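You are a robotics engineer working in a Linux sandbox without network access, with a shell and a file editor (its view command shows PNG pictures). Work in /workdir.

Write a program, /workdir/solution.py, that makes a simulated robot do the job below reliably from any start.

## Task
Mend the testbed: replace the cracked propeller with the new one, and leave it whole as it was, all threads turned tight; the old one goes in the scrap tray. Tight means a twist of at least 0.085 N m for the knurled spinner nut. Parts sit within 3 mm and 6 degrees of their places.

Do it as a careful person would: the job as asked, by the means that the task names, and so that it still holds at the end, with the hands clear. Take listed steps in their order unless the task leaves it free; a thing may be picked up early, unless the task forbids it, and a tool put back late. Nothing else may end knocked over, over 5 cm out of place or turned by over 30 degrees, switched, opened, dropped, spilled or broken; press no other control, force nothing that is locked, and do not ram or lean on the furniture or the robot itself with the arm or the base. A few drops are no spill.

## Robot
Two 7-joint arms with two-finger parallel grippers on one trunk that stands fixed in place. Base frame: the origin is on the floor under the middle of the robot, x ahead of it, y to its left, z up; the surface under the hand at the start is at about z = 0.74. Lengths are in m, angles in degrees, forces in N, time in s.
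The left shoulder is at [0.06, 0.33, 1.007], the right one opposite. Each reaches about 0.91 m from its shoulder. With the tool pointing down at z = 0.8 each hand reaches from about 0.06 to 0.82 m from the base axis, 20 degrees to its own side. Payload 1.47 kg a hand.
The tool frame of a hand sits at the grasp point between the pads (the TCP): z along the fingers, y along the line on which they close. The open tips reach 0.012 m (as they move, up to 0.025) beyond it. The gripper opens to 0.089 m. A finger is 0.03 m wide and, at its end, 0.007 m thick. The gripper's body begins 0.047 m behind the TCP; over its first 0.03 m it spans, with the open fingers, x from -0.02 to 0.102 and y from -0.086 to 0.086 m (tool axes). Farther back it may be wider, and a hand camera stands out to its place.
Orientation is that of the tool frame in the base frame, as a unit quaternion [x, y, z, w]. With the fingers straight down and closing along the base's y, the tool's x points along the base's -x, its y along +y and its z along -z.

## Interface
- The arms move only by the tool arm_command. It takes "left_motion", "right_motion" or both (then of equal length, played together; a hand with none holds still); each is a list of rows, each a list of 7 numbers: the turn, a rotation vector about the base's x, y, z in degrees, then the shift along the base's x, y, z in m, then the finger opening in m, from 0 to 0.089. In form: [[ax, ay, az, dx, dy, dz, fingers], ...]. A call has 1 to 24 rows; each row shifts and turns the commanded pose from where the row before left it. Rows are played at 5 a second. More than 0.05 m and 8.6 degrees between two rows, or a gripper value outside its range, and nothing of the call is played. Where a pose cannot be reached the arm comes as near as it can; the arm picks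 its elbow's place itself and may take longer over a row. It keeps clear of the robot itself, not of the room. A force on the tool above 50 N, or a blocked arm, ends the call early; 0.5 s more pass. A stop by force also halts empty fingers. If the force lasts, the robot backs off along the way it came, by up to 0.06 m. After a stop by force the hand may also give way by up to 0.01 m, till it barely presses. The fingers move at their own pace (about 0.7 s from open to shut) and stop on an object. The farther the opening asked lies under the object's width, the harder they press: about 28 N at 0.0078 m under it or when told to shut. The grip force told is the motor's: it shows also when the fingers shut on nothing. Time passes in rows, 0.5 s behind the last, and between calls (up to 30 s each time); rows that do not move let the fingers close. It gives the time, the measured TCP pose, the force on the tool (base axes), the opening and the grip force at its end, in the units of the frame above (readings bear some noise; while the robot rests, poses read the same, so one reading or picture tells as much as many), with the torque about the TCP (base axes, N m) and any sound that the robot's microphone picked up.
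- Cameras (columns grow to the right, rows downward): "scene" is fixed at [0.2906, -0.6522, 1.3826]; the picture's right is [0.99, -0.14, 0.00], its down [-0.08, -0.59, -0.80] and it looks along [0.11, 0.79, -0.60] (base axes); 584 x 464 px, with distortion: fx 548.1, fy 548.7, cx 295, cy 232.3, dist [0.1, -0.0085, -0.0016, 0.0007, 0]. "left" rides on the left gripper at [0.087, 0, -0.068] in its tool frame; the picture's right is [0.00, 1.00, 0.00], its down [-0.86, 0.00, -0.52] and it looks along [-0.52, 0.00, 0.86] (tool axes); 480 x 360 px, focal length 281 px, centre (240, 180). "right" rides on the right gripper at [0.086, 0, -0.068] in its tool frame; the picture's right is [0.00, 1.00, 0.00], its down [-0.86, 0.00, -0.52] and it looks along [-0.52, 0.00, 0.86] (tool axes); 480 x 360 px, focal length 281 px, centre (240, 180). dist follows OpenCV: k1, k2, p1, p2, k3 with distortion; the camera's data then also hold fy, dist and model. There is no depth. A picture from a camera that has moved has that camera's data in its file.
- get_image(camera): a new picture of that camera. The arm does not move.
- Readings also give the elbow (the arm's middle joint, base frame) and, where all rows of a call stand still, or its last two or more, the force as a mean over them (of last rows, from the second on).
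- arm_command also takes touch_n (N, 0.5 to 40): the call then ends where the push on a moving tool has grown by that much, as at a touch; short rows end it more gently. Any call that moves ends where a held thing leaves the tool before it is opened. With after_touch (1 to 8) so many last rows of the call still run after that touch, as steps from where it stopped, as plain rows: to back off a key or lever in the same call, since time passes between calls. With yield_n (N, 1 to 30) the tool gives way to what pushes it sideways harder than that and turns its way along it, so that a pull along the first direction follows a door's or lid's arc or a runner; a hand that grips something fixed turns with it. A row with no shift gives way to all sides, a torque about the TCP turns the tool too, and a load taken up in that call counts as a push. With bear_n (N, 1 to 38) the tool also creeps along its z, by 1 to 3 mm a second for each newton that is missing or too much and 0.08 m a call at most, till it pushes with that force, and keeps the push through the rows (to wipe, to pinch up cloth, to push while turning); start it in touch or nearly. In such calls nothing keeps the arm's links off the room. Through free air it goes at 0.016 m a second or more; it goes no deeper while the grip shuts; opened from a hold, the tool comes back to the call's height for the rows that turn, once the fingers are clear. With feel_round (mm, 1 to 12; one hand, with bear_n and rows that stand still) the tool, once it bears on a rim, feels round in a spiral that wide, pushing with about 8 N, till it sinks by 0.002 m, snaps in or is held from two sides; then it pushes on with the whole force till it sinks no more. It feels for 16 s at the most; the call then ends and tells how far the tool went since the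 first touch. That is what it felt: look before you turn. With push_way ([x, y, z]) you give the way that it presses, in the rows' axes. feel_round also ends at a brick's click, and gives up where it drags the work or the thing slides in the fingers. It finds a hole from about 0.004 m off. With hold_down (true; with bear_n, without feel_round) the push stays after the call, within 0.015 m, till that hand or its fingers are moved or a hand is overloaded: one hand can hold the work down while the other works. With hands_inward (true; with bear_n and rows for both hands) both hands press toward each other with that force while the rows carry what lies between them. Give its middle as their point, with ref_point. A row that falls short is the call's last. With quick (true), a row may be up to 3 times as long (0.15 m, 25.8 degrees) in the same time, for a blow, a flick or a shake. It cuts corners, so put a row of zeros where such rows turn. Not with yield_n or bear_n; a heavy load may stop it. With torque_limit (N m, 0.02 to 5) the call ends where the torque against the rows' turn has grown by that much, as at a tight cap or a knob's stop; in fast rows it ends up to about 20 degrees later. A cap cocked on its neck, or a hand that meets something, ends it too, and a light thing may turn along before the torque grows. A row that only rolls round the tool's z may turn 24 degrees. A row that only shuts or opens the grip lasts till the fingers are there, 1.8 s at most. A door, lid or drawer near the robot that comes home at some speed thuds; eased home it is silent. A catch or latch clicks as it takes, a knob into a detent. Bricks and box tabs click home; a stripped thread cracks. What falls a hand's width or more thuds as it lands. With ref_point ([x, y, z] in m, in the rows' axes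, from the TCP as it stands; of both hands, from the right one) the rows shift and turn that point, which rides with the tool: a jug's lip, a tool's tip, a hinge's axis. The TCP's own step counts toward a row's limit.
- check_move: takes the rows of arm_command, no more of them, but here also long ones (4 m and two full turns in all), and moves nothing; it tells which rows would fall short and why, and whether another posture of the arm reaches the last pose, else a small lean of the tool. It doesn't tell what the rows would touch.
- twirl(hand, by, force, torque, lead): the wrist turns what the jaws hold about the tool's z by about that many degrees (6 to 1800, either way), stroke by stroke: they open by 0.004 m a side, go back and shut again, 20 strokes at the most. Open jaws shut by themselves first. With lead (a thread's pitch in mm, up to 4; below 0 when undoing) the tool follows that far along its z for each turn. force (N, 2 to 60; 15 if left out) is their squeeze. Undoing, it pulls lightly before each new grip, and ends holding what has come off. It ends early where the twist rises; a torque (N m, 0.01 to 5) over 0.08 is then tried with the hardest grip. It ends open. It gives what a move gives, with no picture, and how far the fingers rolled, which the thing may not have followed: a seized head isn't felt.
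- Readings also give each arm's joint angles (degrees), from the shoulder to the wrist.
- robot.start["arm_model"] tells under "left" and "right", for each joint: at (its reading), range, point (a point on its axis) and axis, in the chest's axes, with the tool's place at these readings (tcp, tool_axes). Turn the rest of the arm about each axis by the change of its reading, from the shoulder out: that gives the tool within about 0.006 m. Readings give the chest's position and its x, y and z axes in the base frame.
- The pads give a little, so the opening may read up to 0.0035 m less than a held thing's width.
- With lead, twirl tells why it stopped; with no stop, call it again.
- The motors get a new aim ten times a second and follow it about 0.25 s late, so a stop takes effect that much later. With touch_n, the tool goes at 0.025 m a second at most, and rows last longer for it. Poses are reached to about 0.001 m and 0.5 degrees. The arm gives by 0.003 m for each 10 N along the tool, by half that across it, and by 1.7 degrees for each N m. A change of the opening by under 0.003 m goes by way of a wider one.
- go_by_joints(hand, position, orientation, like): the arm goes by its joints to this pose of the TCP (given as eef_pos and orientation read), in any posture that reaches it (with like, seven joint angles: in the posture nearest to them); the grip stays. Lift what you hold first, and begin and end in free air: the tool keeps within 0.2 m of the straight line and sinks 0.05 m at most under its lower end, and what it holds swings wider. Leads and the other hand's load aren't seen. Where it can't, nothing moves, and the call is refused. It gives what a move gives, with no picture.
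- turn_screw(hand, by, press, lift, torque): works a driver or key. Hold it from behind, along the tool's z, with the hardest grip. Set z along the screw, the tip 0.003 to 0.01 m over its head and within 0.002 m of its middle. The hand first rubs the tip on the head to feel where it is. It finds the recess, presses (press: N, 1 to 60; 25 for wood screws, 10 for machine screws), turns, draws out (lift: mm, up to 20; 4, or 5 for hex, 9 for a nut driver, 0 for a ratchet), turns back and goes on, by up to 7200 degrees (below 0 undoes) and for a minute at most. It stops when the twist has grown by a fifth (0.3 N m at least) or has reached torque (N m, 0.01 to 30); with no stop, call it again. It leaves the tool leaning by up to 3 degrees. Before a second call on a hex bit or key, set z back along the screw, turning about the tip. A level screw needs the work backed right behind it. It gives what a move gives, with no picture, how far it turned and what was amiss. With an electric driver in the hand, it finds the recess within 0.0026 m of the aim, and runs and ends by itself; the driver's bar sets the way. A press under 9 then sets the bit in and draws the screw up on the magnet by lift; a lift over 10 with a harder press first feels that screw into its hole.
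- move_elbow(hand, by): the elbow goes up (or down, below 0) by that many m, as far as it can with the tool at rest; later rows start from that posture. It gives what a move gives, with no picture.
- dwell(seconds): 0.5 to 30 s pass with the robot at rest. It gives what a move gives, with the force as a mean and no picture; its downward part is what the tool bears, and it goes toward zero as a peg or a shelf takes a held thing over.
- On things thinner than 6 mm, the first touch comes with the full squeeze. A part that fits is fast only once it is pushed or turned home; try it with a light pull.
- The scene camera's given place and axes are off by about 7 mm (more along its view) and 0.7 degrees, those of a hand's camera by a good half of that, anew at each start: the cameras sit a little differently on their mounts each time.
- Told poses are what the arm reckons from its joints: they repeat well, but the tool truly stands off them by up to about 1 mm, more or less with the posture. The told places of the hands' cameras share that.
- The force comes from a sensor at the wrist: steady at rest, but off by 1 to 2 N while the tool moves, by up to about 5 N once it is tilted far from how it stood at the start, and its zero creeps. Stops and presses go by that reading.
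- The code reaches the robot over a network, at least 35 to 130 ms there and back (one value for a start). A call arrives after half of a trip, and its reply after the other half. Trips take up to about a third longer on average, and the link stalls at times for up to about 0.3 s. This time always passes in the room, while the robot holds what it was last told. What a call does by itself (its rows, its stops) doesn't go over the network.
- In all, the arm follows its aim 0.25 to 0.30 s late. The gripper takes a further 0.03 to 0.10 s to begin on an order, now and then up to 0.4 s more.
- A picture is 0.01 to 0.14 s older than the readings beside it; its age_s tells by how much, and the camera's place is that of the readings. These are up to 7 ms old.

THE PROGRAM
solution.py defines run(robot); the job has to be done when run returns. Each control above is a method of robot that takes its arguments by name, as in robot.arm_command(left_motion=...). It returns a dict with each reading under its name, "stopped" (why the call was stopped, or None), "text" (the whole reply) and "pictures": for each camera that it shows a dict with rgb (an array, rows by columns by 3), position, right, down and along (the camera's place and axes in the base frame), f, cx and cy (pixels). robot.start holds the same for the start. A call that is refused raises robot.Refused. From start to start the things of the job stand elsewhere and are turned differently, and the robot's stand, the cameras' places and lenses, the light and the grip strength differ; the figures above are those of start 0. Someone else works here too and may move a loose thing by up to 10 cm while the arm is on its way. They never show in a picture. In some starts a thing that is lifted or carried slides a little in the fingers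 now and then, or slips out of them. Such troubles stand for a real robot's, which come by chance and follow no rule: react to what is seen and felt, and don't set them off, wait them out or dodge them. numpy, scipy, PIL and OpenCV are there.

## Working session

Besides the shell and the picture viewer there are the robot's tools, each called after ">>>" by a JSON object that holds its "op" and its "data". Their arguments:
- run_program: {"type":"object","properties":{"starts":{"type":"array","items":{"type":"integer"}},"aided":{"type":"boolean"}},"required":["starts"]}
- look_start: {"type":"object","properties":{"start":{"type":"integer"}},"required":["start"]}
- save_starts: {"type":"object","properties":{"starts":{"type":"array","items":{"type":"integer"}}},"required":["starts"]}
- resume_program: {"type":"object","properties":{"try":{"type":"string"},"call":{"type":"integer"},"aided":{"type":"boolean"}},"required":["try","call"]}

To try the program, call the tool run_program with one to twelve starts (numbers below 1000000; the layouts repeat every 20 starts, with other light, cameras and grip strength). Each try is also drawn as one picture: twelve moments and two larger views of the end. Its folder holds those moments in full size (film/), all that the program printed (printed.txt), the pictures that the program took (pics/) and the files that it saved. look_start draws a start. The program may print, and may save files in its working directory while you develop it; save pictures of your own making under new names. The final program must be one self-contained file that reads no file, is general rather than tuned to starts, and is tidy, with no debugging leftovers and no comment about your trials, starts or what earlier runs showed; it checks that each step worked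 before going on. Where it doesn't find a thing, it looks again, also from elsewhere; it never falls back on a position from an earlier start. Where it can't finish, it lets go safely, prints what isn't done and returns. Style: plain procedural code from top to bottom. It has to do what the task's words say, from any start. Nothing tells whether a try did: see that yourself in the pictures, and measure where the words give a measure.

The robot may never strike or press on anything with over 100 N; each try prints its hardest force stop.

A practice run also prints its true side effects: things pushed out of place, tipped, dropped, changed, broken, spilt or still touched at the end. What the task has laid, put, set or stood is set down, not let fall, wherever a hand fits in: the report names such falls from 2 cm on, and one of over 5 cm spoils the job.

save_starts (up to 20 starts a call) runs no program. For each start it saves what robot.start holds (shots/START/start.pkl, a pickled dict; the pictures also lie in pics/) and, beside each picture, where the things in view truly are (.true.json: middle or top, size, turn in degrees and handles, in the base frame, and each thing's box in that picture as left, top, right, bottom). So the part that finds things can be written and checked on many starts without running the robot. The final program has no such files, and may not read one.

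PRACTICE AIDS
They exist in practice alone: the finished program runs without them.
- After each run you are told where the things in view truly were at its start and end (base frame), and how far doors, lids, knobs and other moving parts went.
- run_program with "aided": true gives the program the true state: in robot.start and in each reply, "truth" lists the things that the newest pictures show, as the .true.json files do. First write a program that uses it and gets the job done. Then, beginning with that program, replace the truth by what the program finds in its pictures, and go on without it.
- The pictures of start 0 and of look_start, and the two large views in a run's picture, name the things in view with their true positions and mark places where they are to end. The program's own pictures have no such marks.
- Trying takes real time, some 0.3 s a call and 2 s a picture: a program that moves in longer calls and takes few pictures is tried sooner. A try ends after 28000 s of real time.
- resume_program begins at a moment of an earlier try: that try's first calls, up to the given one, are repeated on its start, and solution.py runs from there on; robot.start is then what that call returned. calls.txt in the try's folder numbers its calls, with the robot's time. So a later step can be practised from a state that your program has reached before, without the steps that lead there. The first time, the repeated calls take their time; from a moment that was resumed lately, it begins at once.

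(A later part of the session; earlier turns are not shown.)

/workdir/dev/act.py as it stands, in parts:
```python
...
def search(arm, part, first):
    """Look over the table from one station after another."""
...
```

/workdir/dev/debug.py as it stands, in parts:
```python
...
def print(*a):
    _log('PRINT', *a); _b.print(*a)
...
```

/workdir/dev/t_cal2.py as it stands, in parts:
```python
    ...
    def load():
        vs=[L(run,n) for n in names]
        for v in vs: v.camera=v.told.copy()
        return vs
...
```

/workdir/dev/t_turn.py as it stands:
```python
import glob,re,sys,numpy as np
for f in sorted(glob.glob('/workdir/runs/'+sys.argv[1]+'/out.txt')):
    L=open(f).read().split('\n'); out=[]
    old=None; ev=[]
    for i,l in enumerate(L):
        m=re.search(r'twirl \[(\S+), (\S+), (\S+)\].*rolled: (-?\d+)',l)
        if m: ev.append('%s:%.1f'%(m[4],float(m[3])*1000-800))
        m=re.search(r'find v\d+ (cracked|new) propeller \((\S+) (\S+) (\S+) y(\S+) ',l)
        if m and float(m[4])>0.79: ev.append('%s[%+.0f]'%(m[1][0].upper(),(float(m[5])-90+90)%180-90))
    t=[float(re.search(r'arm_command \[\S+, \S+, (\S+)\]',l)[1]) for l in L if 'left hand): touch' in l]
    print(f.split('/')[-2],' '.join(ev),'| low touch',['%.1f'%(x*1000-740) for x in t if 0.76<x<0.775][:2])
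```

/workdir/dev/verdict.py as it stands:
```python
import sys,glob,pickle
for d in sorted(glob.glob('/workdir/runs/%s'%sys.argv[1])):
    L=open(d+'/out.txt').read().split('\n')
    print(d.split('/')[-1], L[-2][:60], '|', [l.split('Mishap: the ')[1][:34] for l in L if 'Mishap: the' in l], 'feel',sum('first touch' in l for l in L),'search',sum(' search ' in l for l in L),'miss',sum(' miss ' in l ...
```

>>> {"op": "run_program", "data": {"starts": [104,115,139,223,233,247,261,275,296,254,211,212], "aided": true}}

```text
start 104: the program ran to its end; ended at 721 s after 274 calls; force stops 0; side effects: none; picture: runs/043_start104/film.png
truly, at the start (base frame, m): new propeller middle [0.28, -0.132, 0.756], turned -87.0 degrees; thick washer middle [0.413, 0.05, 0.815], turned -90.0 degrees; wire guard middle [0.413, 0.05, 0.833], turned -90.0 degrees; knurled spinner nut middle [0.413, 0.05, 0.83], turned -90.0 degrees; cracked propeller middle [0.413, 0.05, 0.806], turned -90.0 degrees; scrap top [0.446, -0.097, 0.744], turned 4.0 degrees; scrap tray middle [0.446, -0.097, 0.751], turned 4.0 degrees; propeller block middle [0.28, -0.132, 0.748], turned -87.0 degrees; motor carton middle [0.338, -0.39, 0.75], turned -84.0 degrees
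truly, at the end (base frame, m): new propeller middle [0.414, 0.05, 0.806], turned -90.0 degrees; thick washer middle [0.413, 0.05, 0.815], turned -89.0 degrees; wire guard middle [0.413, 0.05, 0.833], turned -90.0 degrees; knurled spinner nut middle [0.413, 0.05, 0.83], turned 111.0 degrees; green plug middle [0.31, 0.52, 0.746], turned -180.0 degrees; teal mailer left inner wall middle [0.349, -0.499, 0.741], turned to -0.0 degrees (shut 90.0, open 0.0); motor carton middle [0.338, -0.39, 0.75], turned -84.0 degrees; teal mailer left wall top middle [0.349, -0.532, 0.741], turned to -0.0 degrees (shut 90.0, open 0.0); teal mailer left front ear middle [0.271, -0.579, 0.741], turned to -0.0 degrees (shut 90.0, open 0.0); teal mailer left outer wall middle [0.349, -0.566, 0.741], turned to -0.0 degrees (shut 90.0, open 0.0); red plug middle [0.42, 0.532, 0.746], turned -180.0 degrees; teal mailer left back ear middle [0.427, -0.579, 0.741], turned to 0.0 degrees (shut 90.0, open 0.0); yellow plug middle [0.475, 0.47, 0.746], turned -180.0 degrees; teal mailer front wall middle [0.27, -0.68, 0.741], turned to 0.0 degrees (shut 90.0, open 0.0); teal mailer middle [0.349, -0.68, 0.741], turned -90.0 degrees; teal mailer left lid wing middle [0.506, -0.586, 0.741], turned to 0.0 degrees (shut 90.0, open 0.0)
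truly, parts that move: teal mailer left inner wall turns from 90 (shut) to 0 (open) degrees: -0 at the start, -0 to -0 on the way, -0 at the end; teal mailer left wall top turns from 90 (shut) to 0 (open) degrees: -0 at the start, -0 to -0 on the way, -0 at the end; teal mailer left front ear turns from 90 (shut) to 0 (open) degrees: -0 at the start, -0 to -0 on the way, -0 at the end; teal mailer left outer wall turns from 90 (shut) to 0 (open) degrees: -0 at the start, -0 to -0 on the way, -0 at the end; teal mailer left back ear turns from 90 (shut) to 0 (open) degrees: 0 at the start, 0 to 0 on the way, 0 at the end; teal mailer front wall turns from 90 (shut) to 0 (open) degrees: 0 at the start, 0 to 0 on the way, 0 at the end; teal mailer left lid wing turns from 90 (shut) to 0 (open) degrees: 0 at the start, 0 to 0 on the way, 0 at the end
The testbed is mended.

start 115: the program ran to its end; ended at 744 s after 275 calls; force stops 0; side effects: none; picture: runs/043_start115/film.png
truly, at the start (base frame, m): new propeller middle [0.394, -0.09, 0.756], turned -73.0 degrees; thick washer middle [0.463, 0.15, 0.815], turned -90.0 degrees; wire guard middle [0.463, 0.15, 0.833], turned -90.0 degrees; knurled spinner nut middle [0.463, 0.15, 0.83], turned -90.0 degrees; cracked propeller middle [0.463, 0.15, 0.806], turned -90.0 degrees; scrap top [0.498, -0.08, 0.744], turned -90.0 degrees; propeller block middle [0.394, -0.09, 0.748], turned -73.0 degrees; scrap tray middle [0.498, -0.08, 0.751], turned -90.0 degrees; motor carton middle [0.388, -0.29, 0.75], turned -84.0 degrees
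truly, at the end (base frame, m): new propeller middle [0.463, 0.151, 0.806], turned -90.0 degrees; thick washer middle [0.463, 0.15, 0.815], turned -85.0 degrees; wire guard middle [0.463, 0.151, 0.833], turned -90.0 degrees; knurled spinner nut middle [0.463, 0.15, 0.83], turned 112.0 degrees; teal mailer left front ear middle [0.321, -0.479, 0.741], turned to -0.0 degrees (shut 90.0, open 0.0); teal mailer front wall middle [0.32, -0.58, 0.741], turned to 0.0 degrees (shut 90.0, open 0.0); teal mailer left outer wall middle [0.399, -0.466, 0.741], turned to -0.0 degrees (shut 90.0, open 0.0); teal mailer left wall top middle [0.399, -0.432, 0.741], turned to -0.0 degrees (shut 90.0, open 0.0); teal mailer left inner wall middle [0.399, -0.399, 0.741], turned to -0.0 degrees (shut 90.0, open 0.0); green plug middle [0.36, 0.62, 0.746], turned -180.0 degrees; teal mailer middle [0.399, -0.58, 0.741], turned -90.0 degrees; blue plug middle [0.415, 0.587, 0.746], turned -180.0 degrees; teal mailer right front ear middle [0.321, -0.681, 0.741], turned to -0.0 degrees (shut 90.0, open 0.0); teal mailer back wall middle [0.478, -0.58, 0.741], turned to -0.0 degrees (shut 90.0, open 0.0); red plug middle [0.47, 0.632, 0.746], turned -180.0 degrees; teal mailer right outer wall middle [0.399, -0.694, 0.741], turned to -0.0 degrees (shut 90.0, open 0.0)
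truly, parts that move: teal mailer left outer wall turns from 90 (shut) to 0 (open) degrees: -0 at the start, -0 to -0 on the way, -0 at the end; teal mailer left wall top turns from 90 (shut) to 0 (open) degrees: -0 at the start, -0 to -0 on the way, -0 at the end; teal mailer left inner wall turns from 90 (shut) to 0 (open) degrees: -0 at the start, -0 to -0 on the way, -0 at the end; teal mailer left back ear turns from 90 (shut) to 0 (open) degrees: 0 at the start, 0 to 0 on the way, 0 at the end; teal mailer left lid wing turns from 90 (shut) to 0 (open) degrees: 0 at the start, 0 to 0 on the way, 0 at the end; teal mailer lid turns from 90 (shut) to 0 (open) degrees: -0 at the start, -0 to -0 on the way, -0 at the end; teal mailer left front ear turns from 90 (shut) to 0 (open) degrees: -0 at the start, -0 to -0 on the way, -0 at the end; teal mailer front wall turns from 90 (shut) to 0 (open) degrees: 0 at the start, 0 to 0 on the way, 0 at the end
The testbed is mended.

start 139: the program ran to its end; ended at 728 s after 275 calls; force stops 0; side effects: none; picture: runs/043_start139/film.png
truly, at the start (base frame, m): new propeller middle [0.344, -0.111, 0.756], turned -107.0 degrees; thick washer middle [0.463, 0.1, 0.815], turned -90.0 degrees; wire guard middle [0.463, 0.1, 0.833], turned -90.0 degrees; knurled spinner nut middle [0.463, 0.1, 0.83], turned -90.0 degrees; cracked propeller middle [0.463, 0.1, 0.806], turned -90.0 degrees; scrap top [0.466, -0.133, 0.744], turned 110.0 degrees; propeller block middle [0.344, -0.111, 0.748], turned -107.0 degrees; scrap tray middle [0.466, -0.133, 0.751], turned 110.0 degrees; motor carton middle [0.388, -0.34, 0.75], turned -84.0 degrees; testbed leaflet middle [0.73, 0.052, 0.873],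 turned -92.0 degrees; blue plug middle [0.415, 0.537, 0.746], turned -180.0 degrees; yellow plug middle [0.525, 0.52, 0.746], turned -180.0 degrees
truly, at the end (base frame, m): new propeller middle [0.463, 0.101, 0.806], turned -90.0 degrees; thick washer middle [0.462, 0.1, 0.815], turned -90.0 degrees; wire guard middle [0.462, 0.101, 0.833], turned -90.0 degrees; knurled spinner nut middle [0.463, 0.1, 0.83], turned 110.0 degrees; teal mailer left front ear middle [0.321, -0.529, 0.741], turned to -0.0 degrees (shut 90.0, open 0.0); teal mailer left wall top middle [0.399, -0.482, 0.741], turned to -0.0 degrees (shut 90.0, open 0.0); teal mailer left inner wall middle [0.399, -0.449, 0.741], turned to -0.0 degrees (shut 90.0, open 0.0); teal mailer left outer wall middle [0.399, -0.516, 0.741], turned to -0.0 degrees (shut 90.0, open 0.0); teal mailer front wall middle [0.32, -0.63, 0.741], turned to 0.0 degrees (shut 90.0, open 0.0); teal mailer middle [0.399, -0.63, 0.741], turned -90.0 degrees; teal mailer left back ear middle [0.477, -0.529, 0.741], turned to 0.0 degrees (shut 90.0, open 0.0); teal mailer back wall middle [0.478, -0.63, 0.741], turned to -0.0 degrees (shut 90.0, open 0.0); teal mailer right front ear middle [0.321, -0.731, 0.741], turned to -0.0 degrees (shut 90.0, open 0.0); teal mailer right outer wall middle [0.399, -0.744, 0.741], turned to -0.0 degrees (shut 90.0, open 0.0)
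truly, parts that move: teal mailer left wall top turns from 90 (shut) to 0 (open) degrees: -0 at the start, -0 to -0 on the way, -0 at the end; teal mailer left inner wall turns from 90 (shut) to 0 (open) degrees: -0 at the start, -0 to -0 on the way, -0 at the end; teal mailer left outer wall turns from 90 (shut) to 0 (open) degrees: -0 at the start, -0 to -0 on the way, -0 at the end; teal mailer left back ear turns from 90 (shut) to 0 (open) degrees: 0 at the start, 0 to 0 on the way, 0 at the end; teal mailer left lid wing turns from 90 (shut) to 0 (open) degrees: 0 at the start, 0 to 0 on the way, 0 at the end; teal mailer left front ear turns from 90 (shut) to 0 (open) degrees: -0 at the start, -0 to -0 on the way, -0 at the end; teal mailer front wall turns from 90 (shut) to 0 (open) degrees: 0 at the start, 0 to 0 on the way, 0 at the end; teal mailer back wall turns from 90 (shut) to 0 (open) degrees: -0 at the start, -0 to -0 on the way, -0 at the end
The testbed is mended.

start 223: the program ran to its end; ended at 736 s after 278 calls; force stops 0; side effects: none; picture: runs/043_start223/film.png
truly, at the start (base frame, m): new propeller middle [0.327, -0.001, 0.756], turned -102.0 degrees; thick washer middle [0.413, 0.2, 0.815], turned -90.0 degrees; wire guard middle [0.413, 0.2, 0.833], turned -90.0 degrees; knurled spinner nut middle [0.413, 0.2, 0.83], turned -90.0 degrees; cracked propeller middle [0.413, 0.2, 0.806], turned -90.0 degrees; scrap top [0.448, -0.03, 0.744], turned -90.0 degrees; scrap tray middle [0.448, -0.03, 0.751], turned -90.0 degrees; propeller block middle [0.327, -0.001, 0.748], turned -102.0 degrees; green plug middle [0.31, 0.67, 0.746], turned -180.0 degrees; blue plug middle [0.365, 0.637, 0.746], turned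 -180.0 degrees; motor carton middle [0.338, -0.24, 0.75], turned -84.0 degrees; red plug middle [0.42, 0.682, 0.746], turned -180.0 degrees; yellow plug middle [0.475, 0.62, 0.746], turned -180.0 degrees; teal mailer left inner wall middle [0.349, -0.349, 0.741], turned to -0.0 degrees (shut 90.0, open 0.0)
truly, at the end (base frame, m): new propeller middle [0.413, 0.201, 0.806], turned -90.0 degrees; thick washer middle [0.413, 0.2, 0.815], turned -90.0 degrees; wire guard middle [0.413, 0.201, 0.833], turned -90.0 degrees; knurled spinner nut middle [0.413, 0.2, 0.83], turned 112.0 degrees; cracked propeller middle [0.448, -0.029, 0.748], turned -90.0 degrees; scrap top [0.448, -0.03, 0.744], turned -90.0 degrees; teal mailer front wall middle [0.27, -0.53, 0.741], turned to 0.0 degrees (shut 90.0, open 0.0); teal mailer left front ear middle [0.271, -0.429, 0.741], turned to -0.0 degrees (shut 90.0, open 0.0); teal mailer middle [0.349, -0.53, 0.741], turned -90.0 degrees; teal mailer left outer wall middle [0.349, -0.416, 0.741], turned to -0.0 degrees (shut 90.0, open 0.0); teal mailer left wall top middle [0.349, -0.382, 0.741], turned to -0.0 degrees (shut 90.0, open 0.0); teal mailer left inner wall middle [0.349, -0.349, 0.741], turned to -0.0 degrees (shut 90.0, open 0.0); teal mailer right front ear middle [0.271, -0.631, 0.741], turned to -0.0 degrees (shut 90.0, open 0.0); teal mailer back wall middle [0.428, -0.53, 0.741], turned to -0.0 degrees (shut 90.0, open 0.0); teal mailer right outer wall middle [0.349, -0.644, 0.741], turned to -0.0 degrees (shut 90.0, open 0.0); green plug middle [0.31, 0.67, 0.746], turned -180.0 degrees
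truly, parts that move: teal mailer left inner wall turns from 90 (shut) to 0 (open) degrees: -0 at the start, -0 to -0 on the way, -0 at the end; teal mailer left lid wing turns from 90 (shut) to 0 (open) degrees: 0 at the start, 0 to 0 on the way, 0 at the end; teal mailer front wall turns from 90 (shut) to 0 (open) degrees: 0 at the start, 0 to 0 on the way, 0 at the end; teal mailer left front ear turns from 90 (shut) to 0 (open) degrees: -0 at the start, -0 to -0 on the way, -0 at the end; teal mailer left outer wall turns from 90 (shut) to 0 (open) degrees: -0 at the start, -0 to -0 on the way, -0 at the end; teal mailer left wall top turns from 90 (shut) to 0 (open) degrees: -0 at the start, -0 to -0 on the way, -0 at the end; teal mailer right front ear turns from 90 (shut) to 0 (open) degrees: -0 at the start, -0 to -0 on the way, -0 at the end; teal mailer back wall turns from 90 (shut) to 0 (open) degrees: -0 at the start, -0 to -0 on the way, -0 at the end
The testbed is mended.

start 233: the program ran to its end; ended at 720 s after 275 calls; force stops 0; side effects: none; picture: runs/043_start233/film.png
truly, at the start (base frame, m): new propeller middle [0.266, -0.04, 0.756], turned -118.0 degrees; thick washer middle [0.413, 0.15, 0.815], turned -90.0 degrees; wire guard middle [0.413, 0.15, 0.833], turned -90.0 degrees; knurled spinner nut middle [0.413, 0.15, 0.83], turned -90.0 degrees; cracked propeller middle [0.413, 0.15, 0.806], turned -90.0 degrees; scrap top [0.448, -0.08, 0.744], turned -90.0 degrees; propeller block middle [0.266, -0.04, 0.748], turned -118.0 degrees; scrap tray middle [0.448, -0.08, 0.751], turned -90.0 degrees; testbed leaflet middle [0.679, 0.169, 0.873], turned -86.0 degrees
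truly, at the end (base frame, m): new propeller middle [0.413, 0.15, 0.806], turned -90.0 degrees; thick washer middle [0.413, 0.15, 0.815], turned -90.0 degrees; wire guard middle [0.413, 0.15, 0.833], turned -90.0 degrees; knurled spinner nut middle [0.413, 0.15, 0.83], turned 112.0 degrees; cracked propeller middle [0.448, -0.079, 0.748], turned -90.0 degrees; teal mailer left front ear middle [0.271, -0.479, 0.741], turned to -0.0 degrees (shut 90.0, open 0.0); teal mailer left outer wall middle [0.349, -0.466, 0.741], turned to -0.0 degrees (shut 90.0, open 0.0); teal mailer left wall top middle [0.349, -0.432, 0.741], turned to -0.0 degrees (shut 90.0, open 0.0); teal mailer front wall middle [0.27, -0.58, 0.741], turned to 0.0 degrees (shut 90.0, open 0.0); teal mailer left inner wall middle [0.349, -0.399, 0.741], turned to -0.0 degrees (shut 90.0, open 0.0); teal mailer middle [0.349, -0.58, 0.741], turned -90.0 degrees; teal mailer left back ear middle [0.427, -0.479, 0.741], turned to 0.0 degrees (shut 90.0, open 0.0); teal mailer back wall middle [0.428, -0.58, 0.741], turned to -0.0 degrees (shut 90.0, open 0.0); teal mailer right front ear middle [0.271, -0.681, 0.741], turned to -0.0 degrees (shut 90.0, open 0.0); teal mailer right outer wall middle [0.349, -0.694, 0.741], turned to -0.0 degrees (shut 90.0, open 0.0); teal mailer lid middle [0.506, -0.58, 0.741], turned to -0.0 degrees (shut 90.0, open 0.0)
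truly, parts that move: teal mailer left front ear turns from 90 (shut) to 0 (open) degrees: -0 at the start, -0 to -0 on the way, -0 at the end; teal mailer left outer wall turns from 90 (shut) to 0 (open) degrees: -0 at the start, -0 to -0 on the way, -0 at the end; teal mailer left wall top turns from 90 (shut) to 0 (open) degrees: -0 at the start, -0 to -0 on the way, -0 at the end; teal mailer front wall turns from 90 (shut) to 0 (open) degrees: 0 at the start, 0 to 0 on the way, 0 at the end; teal mailer left inner wall turns from 90 (shut) to 0 (open) degrees: -0 at the start, -0 to -0 on the way, -0 at the end; teal mailer left back ear turns from 90 (shut) to 0 (open) degrees: 0 at the start, 0 to 0 on the way, 0 at the end; teal mailer back wall turns from 90 (shut) to 0 (open) degrees: -0 at the start, -0 to -0 on the way, -0 at the end; teal mailer right front ear turns from 90 (shut) to 0 (open) degrees: -0 at the start, -0 to -0 on the way, -0 at the end
The testbed is mended.

start 247: the program ran to its end; ended at 720 s after 277 calls; force stops 0; side effects: none; picture: runs/043_start247/film.png
truly, at the start (base frame, m): new propeller middle [0.257, -0.208, 0.756], turned -98.0 degrees; thick washer middle [0.413, 0.0, 0.815], turned -90.0 degrees; wire guard middle [0.413, 0.0, 0.833], turned -90.0 degrees; knurled spinner nut middle [0.413, 0.0, 0.83], turned -90.0 degrees; cracked propeller middle [0.413, 0.0, 0.806], turned -90.0 degrees; scrap top [0.404, -0.219, 0.744], turned -99.0 degrees; scrap tray middle [0.404, -0.219, 0.751], turned -99.0 degrees; propeller block middle [0.257, -0.208, 0.748], turned -98.0 degrees; testbed leaflet middle [0.723, -0.019, 0.873], turned -78.0 degrees; motor carton middle [0.338, -0.44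, 0.75], turned -84.0 degrees; yellow plug middle [0.475, 0.42, 0.746], turned -180.0 degrees
truly, at the end (base frame, m): new propeller middle [0.413, 0.001, 0.806], turned -90.0 degrees; thick washer middle [0.413, 0.001, 0.815], turned -89.0 degrees; wire guard middle [0.413, 0.0, 0.833], turned -90.0 degrees; knurled spinner nut middle [0.413, 0.0, 0.83], turned 112.0 degrees; cracked propeller middle [0.404, -0.218, 0.748], turned -99.0 degrees; scrap top [0.404, -0.219, 0.744], turned -99.0 degrees; motor carton middle [0.338, -0.44, 0.75], turned -84.0 degrees; teal mailer left inner wall middle [0.349, -0.549, 0.741], turned to -0.0 degrees (shut 90.0, open 0.0); teal mailer left wall top middle [0.349, -0.582, 0.741], turned to -0.0 degrees (shut 90.0, open 0.0); teal mailer left front ear middle [0.271, -0.629, 0.741], turned to -0.0 degrees (shut 90.0, open 0.0); teal mailer left outer wall middle [0.349, -0.616, 0.741], turned to -0.0 degrees (shut 90.0, open 0.0); teal mailer left back ear middle [0.427, -0.629, 0.741], turned to 0.0 degrees (shut 90.0, open 0.0); teal mailer front wall middle [0.27, -0.73, 0.741], turned to 0.0 degrees (shut 90.0, open 0.0); teal mailer middle [0.349, -0.73, 0.741], turned -90.0 degrees; propeller block middle [0.257, -0.208, 0.748], turned -98.0 degrees; teal mailer left lid wing middle [0.506, -0.636, 0.741], turned to 0.0 degrees (shut 90.0, open 0.0)
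truly, parts that move: teal mailer left inner wall turns from 90 (shut) to 0 (open) degrees: -0 at the start, -0 to -0 on the way, -0 at the end; teal mailer left wall top turns from 90 (shut) to 0 (open) degrees: -0 at the start, -0 to -0 on the way, -0 at the end; teal mailer left front ear turns from 90 (shut) to 0 (open) degrees: -0 at the start, -0 to -0 on the way, -0 at the end; teal mailer left outer wall turns from 90 (shut) to 0 (open) degrees: -0 at the start, -0 to -0 on the way, -0 at the end; teal mailer left back ear turns from 90 (shut) to 0 (open) degrees: 0 at the start, 0 to 0 on the way, 0 at the end; teal mailer front wall turns from 90 (shut) to 0 (open) degrees: 0 at the start, 0 to 0 on the way, 0 at the end; teal mailer left lid wing turns from 90 (shut) to 0 (open) degrees: 0 at the start, 0 to 0 on the way, 0 at the end
The testbed is mended.

start 261: the program ran to its end; ended at 759 s after 293 calls; force stops 0; side effects: none; picture: runs/043_start261/film.png
truly, at the start (base frame, m): new propeller middle [0.262, 0.008, 0.756], turned -65.0 degrees; thick washer middle [0.413, 0.15, 0.815], turned -90.0 degrees; wire guard middle [0.413, 0.15, 0.833], turned -90.0 degrees; knurled spinner nut middle [0.413, 0.15, 0.83], turned -90.0 degrees; cracked propeller middle [0.413, 0.15, 0.806], turned -90.0 degrees; scrap top [0.452, -0.017, 0.744], turned 163.0 degrees; scrap tray middle [0.452, -0.017, 0.751], turned 163.0 degrees; propeller block middle [0.262, 0.008, 0.748], turned -65.0 degrees
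truly, at the end (base frame, m): new propeller middle [0.413, 0.15, 0.806], turned -90.0 degrees; thick washer middle [0.413, 0.151, 0.815], turned -90.0 degrees; wire guard middle [0.413, 0.15, 0.833], turned -90.0 degrees; knurled spinner nut middle [0.413, 0.15, 0.83], turned 112.0 degrees; cracked propeller middle [0.451, -0.017, 0.748], turned -17.0 degrees; scrap top [0.452, -0.017, 0.744], turned 163.0 degrees; teal mailer left front ear middle [0.271, -0.479, 0.741], turned to -0.0 degrees (shut 90.0, open 0.0); teal mailer left outer wall middle [0.349, -0.466, 0.741], turned to -0.0 degrees (shut 90.0, open 0.0); teal mailer left wall top middle [0.349, -0.432, 0.741], turned to -0.0 degrees (shut 90.0, open 0.0); teal mailer front wall middle [0.27, -0.58, 0.741], turned to 0.0 degrees (shut 90.0, open 0.0); teal mailer left inner wall middle [0.349, -0.399, 0.741], turned to -0.0 degrees (shut 90.0, open 0.0); teal mailer middle [0.349, -0.58, 0.741], turned -90.0 degrees; blue plug middle [0.365, 0.587, 0.746], turned -180.0 degrees; green plug middle [0.31, 0.62, 0.746], turned -180.0 degrees; teal mailer left back ear middle [0.427, -0.479, 0.741], turned to 0.0 degrees (shut 90.0, open 0.0); teal mailer back wall middle [0.428, -0.58, 0.741], turned to -0.0 degrees (shut 90.0, open 0.0)
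truly, parts that move: teal mailer left outer wall turns from 90 (shut) to 0 (open) degrees: -0 at the start, -0 to -0 on the way, -0 at the end; teal mailer left wall top turns from 90 (shut) to 0 (open) degrees: -0 at the start, -0 to -0 on the way, -0 at the end; teal mailer left inner wall turns from 90 (shut) to 0 (open) degrees: -0 at the start, -0 to -0 on the way, -0 at the end; teal mailer left back ear turns from 90 (shut) to 0 (open) degrees: 0 at the start, 0 to 0 on the way, 0 at the end; teal mailer left lid wing turns from 90 (shut) to 0 (open) degrees: 0 at the start, 0 to 0 on the way, 0 at the end; teal mailer lid turns from 90 (shut) to 0 (open) degrees: -0 at the start, -0 to -0 on the way, -0 at the end; teal mailer left front ear turns from 90 (shut) to 0 (open) degrees: -0 at the start, -0 to -0 on the way, -0 at the end; teal mailer front wall turns from 90 (shut) to 0 (open) degrees: 0 at the start, 0 to 0 on the way, 0 at the end
Mishap: the guard has slipped out
The testbed is mended.

start 275: the program ran to its end; ended at 723 s after 275 calls; force stops 0; side effects: none; picture: runs/043_start275/film.png
truly, at the start (base frame, m): new propeller middle [0.394, -0.09, 0.756], turned -73.0 degrees; thick washer middle [0.463, 0.15, 0.815], turned -90.0 degrees; wire guard middle [0.463, 0.15, 0.833], turned -90.0 degrees; knurled spinner nut middle [0.463, 0.15, 0.83], turned -90.0 degrees; cracked propeller middle [0.463, 0.15, 0.806], turned -90.0 degrees; scrap top [0.498, -0.08, 0.744], turned -90.0 degrees; propeller block middle [0.394, -0.09, 0.748], turned -73.0 degrees; scrap tray middle [0.498, -0.08, 0.751], turned -90.0 degrees; motor carton middle [0.388, -0.29, 0.75], turned -84.0 degrees; teal mailer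 left inner wall middle [0.399, -0.399, 0.741], turned to -0.0 degrees (shut 90.0, open 0.0); teal mailer left wall top middle [0.399, -0.432, 0.741], turned to -0.0 degrees (shut 90.0, open 0.0)
truly, at the end (base frame, m): new propeller middle [0.463, 0.15, 0.806], turned -90.0 degrees; thick washer middle [0.463, 0.15, 0.815], turned -90.0 degrees; wire guard middle [0.463, 0.15, 0.833], turned -90.0 degrees; knurled spinner nut middle [0.463, 0.15, 0.83], turned 112.0 degrees; teal mailer left front ear middle [0.321, -0.479, 0.741], turned to -0.0 degrees (shut 90.0, open 0.0); teal mailer front wall middle [0.319, -0.58, 0.741], turned to 0.0 degrees (shut 90.0, open 0.0); teal mailer left outer wall middle [0.399, -0.466, 0.741], turned to -0.0 degrees (shut 90.0, open 0.0); teal mailer left wall top middle [0.399, -0.432, 0.741], turned to -0.0 degrees (shut 90.0, open 0.0); teal mailer left inner wall middle [0.399, -0.399, 0.741], turned to -0.0 degrees (shut 90.0, open 0.0); green plug middle [0.36, 0.62, 0.746], turned 180.0 degrees; teal mailer middle [0.399, -0.58, 0.741], turned -90.0 degrees; blue plug middle [0.415, 0.587, 0.746], turned 180.0 degrees; teal mailer right front ear middle [0.321, -0.681, 0.741], turned to -0.0 degrees (shut 90.0, open 0.0); teal mailer back wall middle [0.478, -0.58, 0.741], turned to -0.0 degrees (shut 90.0, open 0.0); red plug middle [0.47, 0.632, 0.746], turned 180.0 degrees; teal mailer right outer wall middle [0.399, -0.694, 0.741], turned to -0.0 degrees (shut 90.0, open 0.0)
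truly, parts that move: teal mailer left inner wall turns from 90 (shut) to 0 (open) degrees: -0 at the start, -0 to -0 on the way, -0 at the end; teal mailer left wall top turns from 90 (shut) to 0 (open) degrees: -0 at the start, -0 to -0 on the way, -0 at the end; teal mailer left outer wall turns from 90 (shut) to 0 (open) degrees: -0 at the start, -0 to -0 on the way, -0 at the end; teal mailer left back ear turns from 90 (shut) to 0 (open) degrees: 0 at the start, 0 to 0 on the way, 0 at the end; teal mailer left lid wing turns from 90 (shut) to 0 (open) degrees: 0 at the start, 0 to 0 on the way, 0 at the end; teal mailer lid turns from 90 (shut) to 0 (open) degrees: -0 at the start, -0 to -0 on the way, -0 at the end; teal mailer left front ear turns from 90 (shut) to 0 (open) degrees: -0 at the start, -0 to -0 on the way, -0 at the end; teal mailer front wall turns from 90 (shut) to 0 (open) degrees: 0 at the start, 0 to 0 on the way, 0 at the end
The testbed is mended.

start 296: the program ran to its end; ended at 767 s after 298 calls; force stops 0; side effects: none; picture: runs/043_start296/film.png
truly, at the start (base frame, m): new propeller middle [0.334, -0.216, 0.756], turned -84.0 degrees; thick washer middle [0.413, 0.0, 0.815], turned -90.0 degrees; wire guard middle [0.413, 0.0, 0.833], turned -90.0 degrees; knurled spinner nut middle [0.413, 0.0, 0.83], turned -90.0 degrees; cracked propeller middle [0.413, 0.0, 0.806], turned -90.0 degrees; scrap top [0.448, -0.23, 0.744], turned -90.0 degrees; testbed leaflet middle [0.637, 0.014, 0.873], turned -89.0 degrees; propeller block middle [0.334, -0.216, 0.748], turned -84.0 degrees; scrap tray middle [0.448, -0.23, 0.751], turned -90.0 degrees; motor carton middle [0.338, -0.44, 0.75], turned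 -84.0 degrees
truly, at the end (base frame, m): new propeller middle [0.413, 0.0, 0.806], turned -90.0 degrees; thick washer middle [0.413, 0.0, 0.815], turned -90.0 degrees; wire guard middle [0.413, 0.001, 0.833], turned -90.0 degrees; knurled spinner nut middle [0.413, 0.0, 0.83], turned 111.0 degrees; cracked propeller middle [0.448, -0.229, 0.748], turned -90.0 degrees; scrap top [0.448, -0.23, 0.744], turned -90.0 degrees; green plug middle [0.31, 0.47, 0.746], turned -180.0 degrees; motor carton middle [0.338, -0.44, 0.75], turned -84.0 degrees; blue plug middle [0.365, 0.437, 0.746], turned -180.0 degrees; teal mailer left inner wall middle [0.349, -0.549, 0.741], turned to -0.0 degrees (shut 90.0, open 0.0); teal mailer left wall top middle [0.349, -0.582, 0.741], turned to -0.0 degrees (shut 90.0, open 0.0); red plug middle [0.42, 0.482, 0.746], turned -180.0 degrees; teal mailer left front ear middle [0.271, -0.629, 0.741], turned to -0.0 degrees (shut 90.0, open 0.0); teal mailer left outer wall middle [0.349, -0.616, 0.741], turned to -0.0 degrees (shut 90.0, open 0.0); yellow plug middle [0.475, 0.42, 0.746], turned -180.0 degrees; teal mailer left back ear middle [0.427, -0.629, 0.741], turned to 0.0 degrees (shut 90.0, open 0.0)
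truly, parts that move: teal mailer left inner wall turns from 90 (shut) to 0 (open) degrees: -0 at the start, -0 to -0 on the way, -0 at the end; teal mailer left wall top turns from 90 (shut) to 0 (open) degrees: -0 at the start, -0 to -0 on the way, -0 at the end; teal mailer left outer wall turns from 90 (shut) to 0 (open) degrees: -0 at the start, -0 to -0 on the way, -0 at the end; teal mailer left back ear turns from 90 (shut) to 0 (open) degrees: 0 at the start, 0 to 0 on the way, 0 at the end; teal mailer left lid wing turns from 90 (shut) to 0 (open) degrees: 0 at the start, 0 to 0 on the way, 0 at the end; teal mailer left front ear turns from 90 (shut) to 0 (open) degrees: -0 at the start, -0 to -0 on the way, -0 at the end
Mishap: the guard has slipped out
The testbed is mended.

start 254: the program ran to its end; ended at 732 s after 277 calls; force stops 0; side effects: none; picture: runs/043_start254/film.png
truly, at the start (base frame, m): new propeller middle [0.244, -0.087, 0.756], turned -97.0 degrees; thick washer middle [0.413, 0.1, 0.815], turned -90.0 degrees; wire guard middle [0.413, 0.1, 0.833], turned -90.0 degrees; knurled spinner nut middle [0.413, 0.1, 0.83], turned -90.0 degrees; cracked propeller middle [0.413, 0.1, 0.806], turned -90.0 degrees; scrap top [0.448, -0.13, 0.744], turned -90.0 degrees; scrap tray middle [0.448, -0.13, 0.751], turned -90.0 degrees; motor carton middle [0.338, -0.34, 0.75], turned -84.0 degrees; propeller block middle [0.244, -0.087, 0.748], turned -97.0 degrees; testbed leaflet middle [0.681, -0.002, 0.873], turned -80.0 degrees; yellow plug middle [0.475, 0.52, 0.746], turned -180.0 degrees; teal mailer left inner wall middle [0.349, -0.449, 0.741], turned to -0.0 degrees (shut 90.0, open 0.0); blue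 plug middle [0.365, 0.537, 0.746], turned -180.0 degrees
truly, at the end (base frame, m): new propeller middle [0.413, 0.1, 0.806], turned -90.0 degrees; thick washer middle [0.413, 0.1, 0.815], turned -90.0 degrees; wire guard middle [0.413, 0.101, 0.833], turned -90.0 degrees; knurled spinner nut middle [0.413, 0.1, 0.83], turned 112.0 degrees; cracked propeller middle [0.448, -0.129, 0.748], turned -90.0 degrees; scrap top [0.448, -0.13, 0.744], turned -90.0 degrees; teal mailer left front ear middle [0.271, -0.529, 0.741], turned to -0.0 degrees (shut 90.0, open 0.0); teal mailer left wall top middle [0.349, -0.482, 0.741], turned to -0.0 degrees (shut 90.0, open 0.0); teal mailer left inner wall middle [0.349, -0.449, 0.741], turned to -0.0 degrees (shut 90.0, open 0.0); teal mailer left outer wall middle [0.349, -0.516, 0.741], turned to -0.0 degrees (shut 90.0, open 0.0); motor carton middle [0.338, -0.34, 0.75], turned -84.0 degrees; teal mailer front wall middle [0.27, -0.63, 0.741], turned to 0.0 degrees (shut 90.0, open 0.0); teal mailer left back ear middle [0.427, -0.529, 0.741], turned to 0.0 degrees (shut 90.0, open 0.0); teal mailer middle [0.349, -0.63, 0.741], turned -90.0 degrees; teal mailer back wall middle [0.428, -0.63, 0.741], turned to -0.0 degrees (shut 90.0, open 0.0); teal mailer left lid wing middle [0.506, -0.536, 0.741], turned to 0.0 degrees (shut 90.0, open 0.0)
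truly, parts that move: teal mailer left inner wall turns from 90 (shut) to 0 (open) degrees: -0 at the start, -0 to -0 on the way, -0 at the end; teal mailer left front ear turns from 90 (shut) to 0 (open) degrees: -0 at the start, -0 to -0 on the way, -0 at the end; teal mailer left wall top turns from 90 (shut) to 0 (open) degrees: -0 at the start, -0 to -0 on the way, -0 at the end; teal mailer left outer wall turns from 90 (shut) to 0 (open) degrees: -0 at the start, -0 to -0 on the way, -0 at the end; teal mailer front wall turns from 90 (shut) to 0 (open) degrees: 0 at the start, 0 to 0 on the way, 0 at the end; teal mailer left back ear turns from 90 (shut) to 0 (open) degrees: 0 at the start, 0 to 0 on the way, 0 at the end; teal mailer back wall turns from 90 (shut) to 0 (open) degrees: -0 at the start, -0 to -0 on the way, -0 at the end; teal mailer left lid wing turns from 90 (shut) to 0 (open) degrees: 0 at the start, 0 to 0 on the way, 0 at the end
The testbed is mended.

start 211: the program ran to its end; ended at 788 s after 304 calls; force stops 0; side effects: none; picture: runs/043_start211/film.png
truly, at the start (base frame, m): new propeller middle [0.409, -0.209, 0.756], turned -79.0 degrees; thick washer middle [0.513, 0.05, 0.815], turned -90.0 degrees; wire guard middle [0.513, 0.05, 0.833], turned -90.0 degrees; knurled spinner nut middle [0.513, 0.05, 0.83], turned -90.0 degrees; cracked propeller middle [0.513, 0.05, 0.806], turned -90.0 degrees; scrap top [0.548, -0.18, 0.744], turned -90.0 degrees; propeller block middle [0.409, -0.209, 0.748], turned -79.0 degrees; scrap tray middle [0.548, -0.18, 0.751], turned -90.0 degrees; motor carton middle [0.438, -0.39, 0.75], turned -84.0 degrees
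truly, at the end (base frame, m): new propeller middle [0.513, 0.05, 0.806], turned -90.0 degrees; thick washer middle [0.513, 0.05, 0.815], turned -90.0 degrees; wire guard middle [0.513, 0.051, 0.833], turned -90.0 degrees; knurled spinner nut middle [0.513, 0.05, 0.83], turned 112.0 degrees; cracked propeller middle [0.548, -0.179, 0.748], turned -90.0 degrees; green plug middle [0.41, 0.52, 0.746], turned -180.0 degrees; teal mailer left front ear middle [0.371, -0.579, 0.741], turned to -0.0 degrees (shut 90.0, open 0.0); motor carton middle [0.438, -0.39, 0.75], turned -84.0 degrees; teal mailer left inner wall middle [0.449, -0.499, 0.741], turned to -0.0 degrees (shut 90.0, open 0.0); teal mailer left wall top middle [0.449, -0.532, 0.741], turned to -0.0 degrees (shut 90.0, open 0.0); blue plug middle [0.465, 0.487, 0.746], turned -180.0 degrees; teal mailer left outer wall middle [0.449, -0.566, 0.741], turned to -0.0 degrees (shut 90.0, open 0.0); teal mailer front wall middle [0.37, -0.68, 0.741], turned to 0.0 degrees (shut 90.0, open 0.0); red plug middle [0.52, 0.532, 0.746], turned -180.0 degrees; teal mailer middle [0.449, -0.68, 0.741], turned -90.0 degrees; teal mailer left back ear middle [0.527, -0.579, 0.741], turned to 0.0 degrees (shut 90.0, open 0.0)
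truly, parts that move: teal mailer left front ear turns from 90 (shut) to 0 (open) degrees: -0 at the start, -0 to -0 on the way, -0 at the end; teal mailer left inner wall turns from 90 (shut) to 0 (open) degrees: -0 at the start, -0 to -0 on the way, -0 at the end; teal mailer left wall top turns from 90 (shut) to 0 (open) degrees: -0 at the start, -0 to -0 on the way, -0 at the end; teal mailer left outer wall turns from 90 (shut) to 0 (open) degrees: -0 at the start, -0 to -0 on the way, -0 at the end; teal mailer left back ear turns from 90 (shut) to 0 (open) degrees: 0 at the start, 0 to 0 on the way, 0 at the end; teal mailer front wall turns from 90 (shut) to 0 (open) degrees: 0 at the start, 0 to 0 on the way, 0 at the end
Mishap: the nut has slid in the fingers
The testbed is mended.

start 212: the program ran to its end; ended at 728 s after 282 calls; force stops 0; side effects: none; picture: runs/043_start212/film.png
truly, at the start (base frame, m): new propeller middle [0.36, -0.041, 0.756], turned -82.0 degrees; thick washer middle [0.513, 0.05, 0.815], turned -90.0 degrees; wire guard middle [0.513, 0.05, 0.833], turned -90.0 degrees; knurled spinner nut middle [0.513, 0.05, 0.83], turned -90.0 degrees; cracked propeller middle [0.513, 0.05, 0.806], turned -90.0 degrees; scrap top [0.548, -0.18, 0.744], turned -90.0 degrees; scrap tray middle [0.548, -0.18, 0.751], turned -90.0 degrees; propeller block middle [0.36, -0.041, 0.748], turned -82.0 degrees; motor carton middle [0.438, -0.39, 0.75], turned -84.0 degrees; teal mailer left inner wall middle [0.449, -0.499, 0.741], turned to -0.0 degrees (shut 90.0, open 0.0)
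truly, at the end (base frame, m): new propeller middle [0.513, 0.051, 0.806], turned -90.0 degrees; thick washer middle [0.513, 0.05, 0.815], turned -90.0 degrees; wire guard middle [0.513, 0.05, 0.833], turned -90.0 degrees; knurled spinner nut middle [0.513, 0.05, 0.83], turned 111.0 degrees; cracked propeller middle [0.548, -0.179, 0.748], turned -90.0 degrees; scrap top [0.548, -0.18, 0.744], turned -90.0 degrees; teal mailer left front ear middle [0.371, -0.579, 0.741], turned to -0.0 degrees (shut 90.0, open 0.0); motor carton middle [0.438, -0.39, 0.75], turned -84.0 degrees; teal mailer left inner wall middle [0.449, -0.499, 0.741], turned to -0.0 degrees (shut 90.0, open 0.0); teal mailer left wall top middle [0.449, -0.532, 0.741], turned to -0.0 degrees (shut 90.0, open 0.0); teal mailer left outer wall middle [0.449, -0.566, 0.741], turned to -0.0 degrees (shut 90.0, open 0.0); teal mailer front wall middle [0.37, -0.68, 0.741], turned to 0.0 degrees (shut 90.0, open 0.0); teal mailer middle [0.449, -0.68, 0.741], turned -90.0 degrees; teal mailer left back ear middle [0.527, -0.579, 0.741], turned to 0.0 degrees (shut 90.0, open 0.0)
truly, parts that move: teal mailer left inner wall turns from 90 (shut) to 0 (open) degrees: -0 at the start, -0 to -0 on the way, -0 at the end; teal mailer left front ear turns from 90 (shut) to 0 (open) degrees: -0 at the start, -0 to -0 on the way, -0 at the end; teal mailer front wall turns from 90 (shut) to 0 (open) degrees: 0 at the start, 0 to 0 on the way, 0 at the end; teal mailer left back ear turns from 90 (shut) to 0 (open) degrees: 0 at the start, 0 to 0 on the way, 0 at the end; teal mailer left wall top turns from 90 (shut) to 0 (open) degrees: -0 at the start, -0 to -0 on the way, -0 at the end; teal mailer left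 lid wing turns from 90 (shut) to 0 (open) degrees: 0 at the start, 0 to 0 on the way, 0 at the end; teal mailer left outer wall turns from 90 (shut) to 0 (open) degrees: -0 at the start, -0 to -0 on the way, -0 at the end
The testbed is mended.
```

```bash
cd /workdir; python3 dev/t_turn.py '043_*' | cut -c1-120; python3 dev/verdict.py '043_*'
```

```text
043_start104 C[+0] -990:49.5 -890:51.0 -360:57.5 C[+0] N[+0] 360:50.1 1010:47.0 779:46.9 N[+0] | low touch ['27.9', '26.
043_start115 C[+0] -1000:48.2 -900:50.7 -360:56.5 C[+4] N[+0] 360:51.6 1170:46.8 625:46.5 N[+0] | low touch ['26.8', '27
043_start139 C[+0] -1040:48.4 -890:50.2 -340:56.1 C[-0] N[-0] 360:51.0 1000:48.1 811:47.2 N[+0] | low touch ['26.5', '27
043_start211 C[-0] -1030:48.2 -900:50.0 -360:56.1 C[+0] N[+0] 360:51.1 1030:46.9 785:47.6 N[+0] | low touch ['25.6', '27
043_start212 C[-0] -1030:49.2 -900:50.1 -360:58.5 C[+0] N[+0] 360:51.0 1030:47.4 760:48.1 N[+0] | low touch ['27.8', '27
043_start223 C[+0] -1010:47.8 -900:50.9 -360:55.4 C[+0] N[+0] 360:50.0 1170:46.5 623:46.9 N[+0] | low touch ['26.1', '27
043_start233 C[+0] -990:48.6 -910:50.0 -360:57.2 C[+0] N[+0] 360:50.2 1170:46.2 632:48.2 N[-0] | low touch ['27.9', '27.
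043_start247 C[+0] -1020:48.4 -900:51.7 -360:57.2 C[-0] N[-0] 360:50.8 1010:46.5 800:47.5 N[+0] | low touch ['27.7', '27
043_start254 C[+0] -990:49.1 -900:50.4 -360:57.0 C[-0] N[+0] 360:50.8 990:48.2 814:47.1 N[+0] | low touch ['27.2', '27.3
043_start261 C[+0] -990:48.3 -910:50.3 -360:56.4 C[+0] N[+0] 360:50.4 990:46.6 804:47.4 N[+0] | low touch ['25.6', '26.7
043_start275 C[-0] -1000:48.9 -900:50.6 -360:56.2 C[+0] N[+0] 360:50.8 990:46.6 806:47.4 N[+0] | low touch ['27.4', '26.
043_start296 C[+0] -980:48.5 -900:50.3 -360:57.2 C[+0] N[+0] 360:51.1 1050:48.0 759:48.5 N[+0] | low touch ['26.5', '27.
043_start104  720.9 PRINT The testbed is mended. | [] feel 0 search 2 miss 0
043_start115  743.9 PRINT The testbed is mended. | [] feel 1 search 2 miss 0
043_start139  727.5 PRINT The testbed is mended. | [] feel 1 search 2 miss 0
043_start211  788.0 PRINT The testbed is mended. | ['nut has slid in the fingers'] feel 0 search 3 miss 0
043_start212  728.3 PRINT The testbed is mended. | [] feel 0 search 3 miss 0
043_start223  735.8 PRINT The testbed is mended. | [] feel 0 search 2 miss 0
043_start233  720.0 PRINT The testbed is mended. | [] feel 1 search 2 miss 0
043_start247  720.1 PRINT The testbed is mended. | [] feel 0 search 2 miss 0
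043_start254  732.2 PRINT The testbed is mended. | [] feel 3 search 2 miss 0
043_start261  758.8 PRINT The testbed is mended. | ['guard has slipped out'] feel 2 search 3 miss 0
043_start275  722.5 PRINT The testbed is mended. | [] feel 1 search 2 miss 0
043_start296  766.6 PRINT The testbed is mended. | ['guard has slipped out'] feel 0 search 3 miss 0
```

```bash
cd /workdir; python3 - <<'E'
import glob,pickle,re
for d in sorted(glob.glob('runs/0[2-4][0-9]_*')):
    try: t=open(d+'/out.txt').read()
    except: continue
    if 'is mended' not in t: continue
    v=sorted(glob.glob(d+'/v*.pkl'),key=lambda f:int(re.search(r'v(\d+)\.pkl',f)[1]))
    tr=pickle.load(open(v[-1],'rb'))['truth']
    n=tr.get('knurled spinner nut'); w=tr.get('thick washer')
    if n and len(re.findall('nut has|washer has',t)): print(d[5:],n['yaw'],n['foot_top_z'],w['yaw'],len(re.findall('nut has',t)),len(re.findall('washer has',t)))
print(n)
E
grep -h "feel\|sank\|felt" runs/043_start254/out.txt runs/043_start261/out.txt | cut -c1-260
```

```text
022_start1 24.0 [0.819, 0.841] -82.0 1 2
024_start12 128.0 [0.819, 0.841] 90.0 5 3
024_start16 -22.0 [0.819, 0.841] 141.0 5 3
024_start18 -160.0 [0.819, 0.841] 88.0 4 1
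024_start19 82.0 [0.819, 0.841] 111.0 5 3
024_start6 -133.0 [0.819, 0.841] -44.0 2 1
025_start13 143.0 [0.819, 0.841] -89.0 4 2
025_start15 155.0 [0.819, 0.841] -23.0 5 2
025_start7 143.0 [0.819, 0.841] 24.0 5 2
025_start8 163.0 [0.819, 0.841] 135.0 5 3
029_start9 75.0 [0.819, 0.841] -90.0 2 0
034_start0 71.0 [0.819, 0.841] -51.0 2 0
036_start139 -128.0 [0.819, 0.841] -21.0 1 1
043_start211 112.0 [0.819, 0.841] -90.0 1 0
{'name': 'knurled spinner nut', 'centre': [0.413, 0.0, 0.83], 'size': [0.018, 0.018, 0.022], 'yaw': 111.0, 'tilt': 0, 'foot_top_z': [0.819, 0.841]}
 435.1    #175 arm_command [0.4133, 0.0996, 0.8286] w 0.0144 F [0.1, -0.2, 0.8] ['the right tool went since the first touch: [-0.0003, -0.0012, 0.0]', 'stopped in row 2 (right hand): it sank and bears again, or is held from two sides; the commanded pose is now
 479.1    #203 arm_command [0.4133, 0.101, 0.8387] w 0.0179 F [-0.5, -0.1, 1.1] ['the left tool went since the first touch: [-0.0003, 0.0005, -0.0143]', 'stopped in row 2 (left hand): it sank and bears again, or is held from two sides; the commanded pose is no
 723.1    #269 arm_command [0.4128, 0.1018, 0.8882] w 0.0239 F [0.4, -1.0, 0.3] ['the left tool went since the first touch: [-0.001, 0.0017, 0.0001]', 'stopped in row 2 (left hand): it sank and bears again, or is held from two sides; the commanded pose is now 
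 434.4    #175 arm_command [0.4132, 0.1495, 0.8276] w 0.0143 F [-0.2, 0.2, 0.8] ['the right tool went since the first touch: [-0.0002, -0.0013, 0.0]', 'stopped in row 2 (right hand): it sank and bears again, or is held from two sides; the commanded pose is now
 483.8    #203 arm_command [0.4137, 0.151, 0.8384] w 0.0181 F [0.0, -0.2, 0.3] ['the left tool went since the first touch: [0.0002, 0.0011, 0.0001]', 'stopped in row 2 (left hand): it sank and bears again, or is held from two sides; the commanded pose is now t
```

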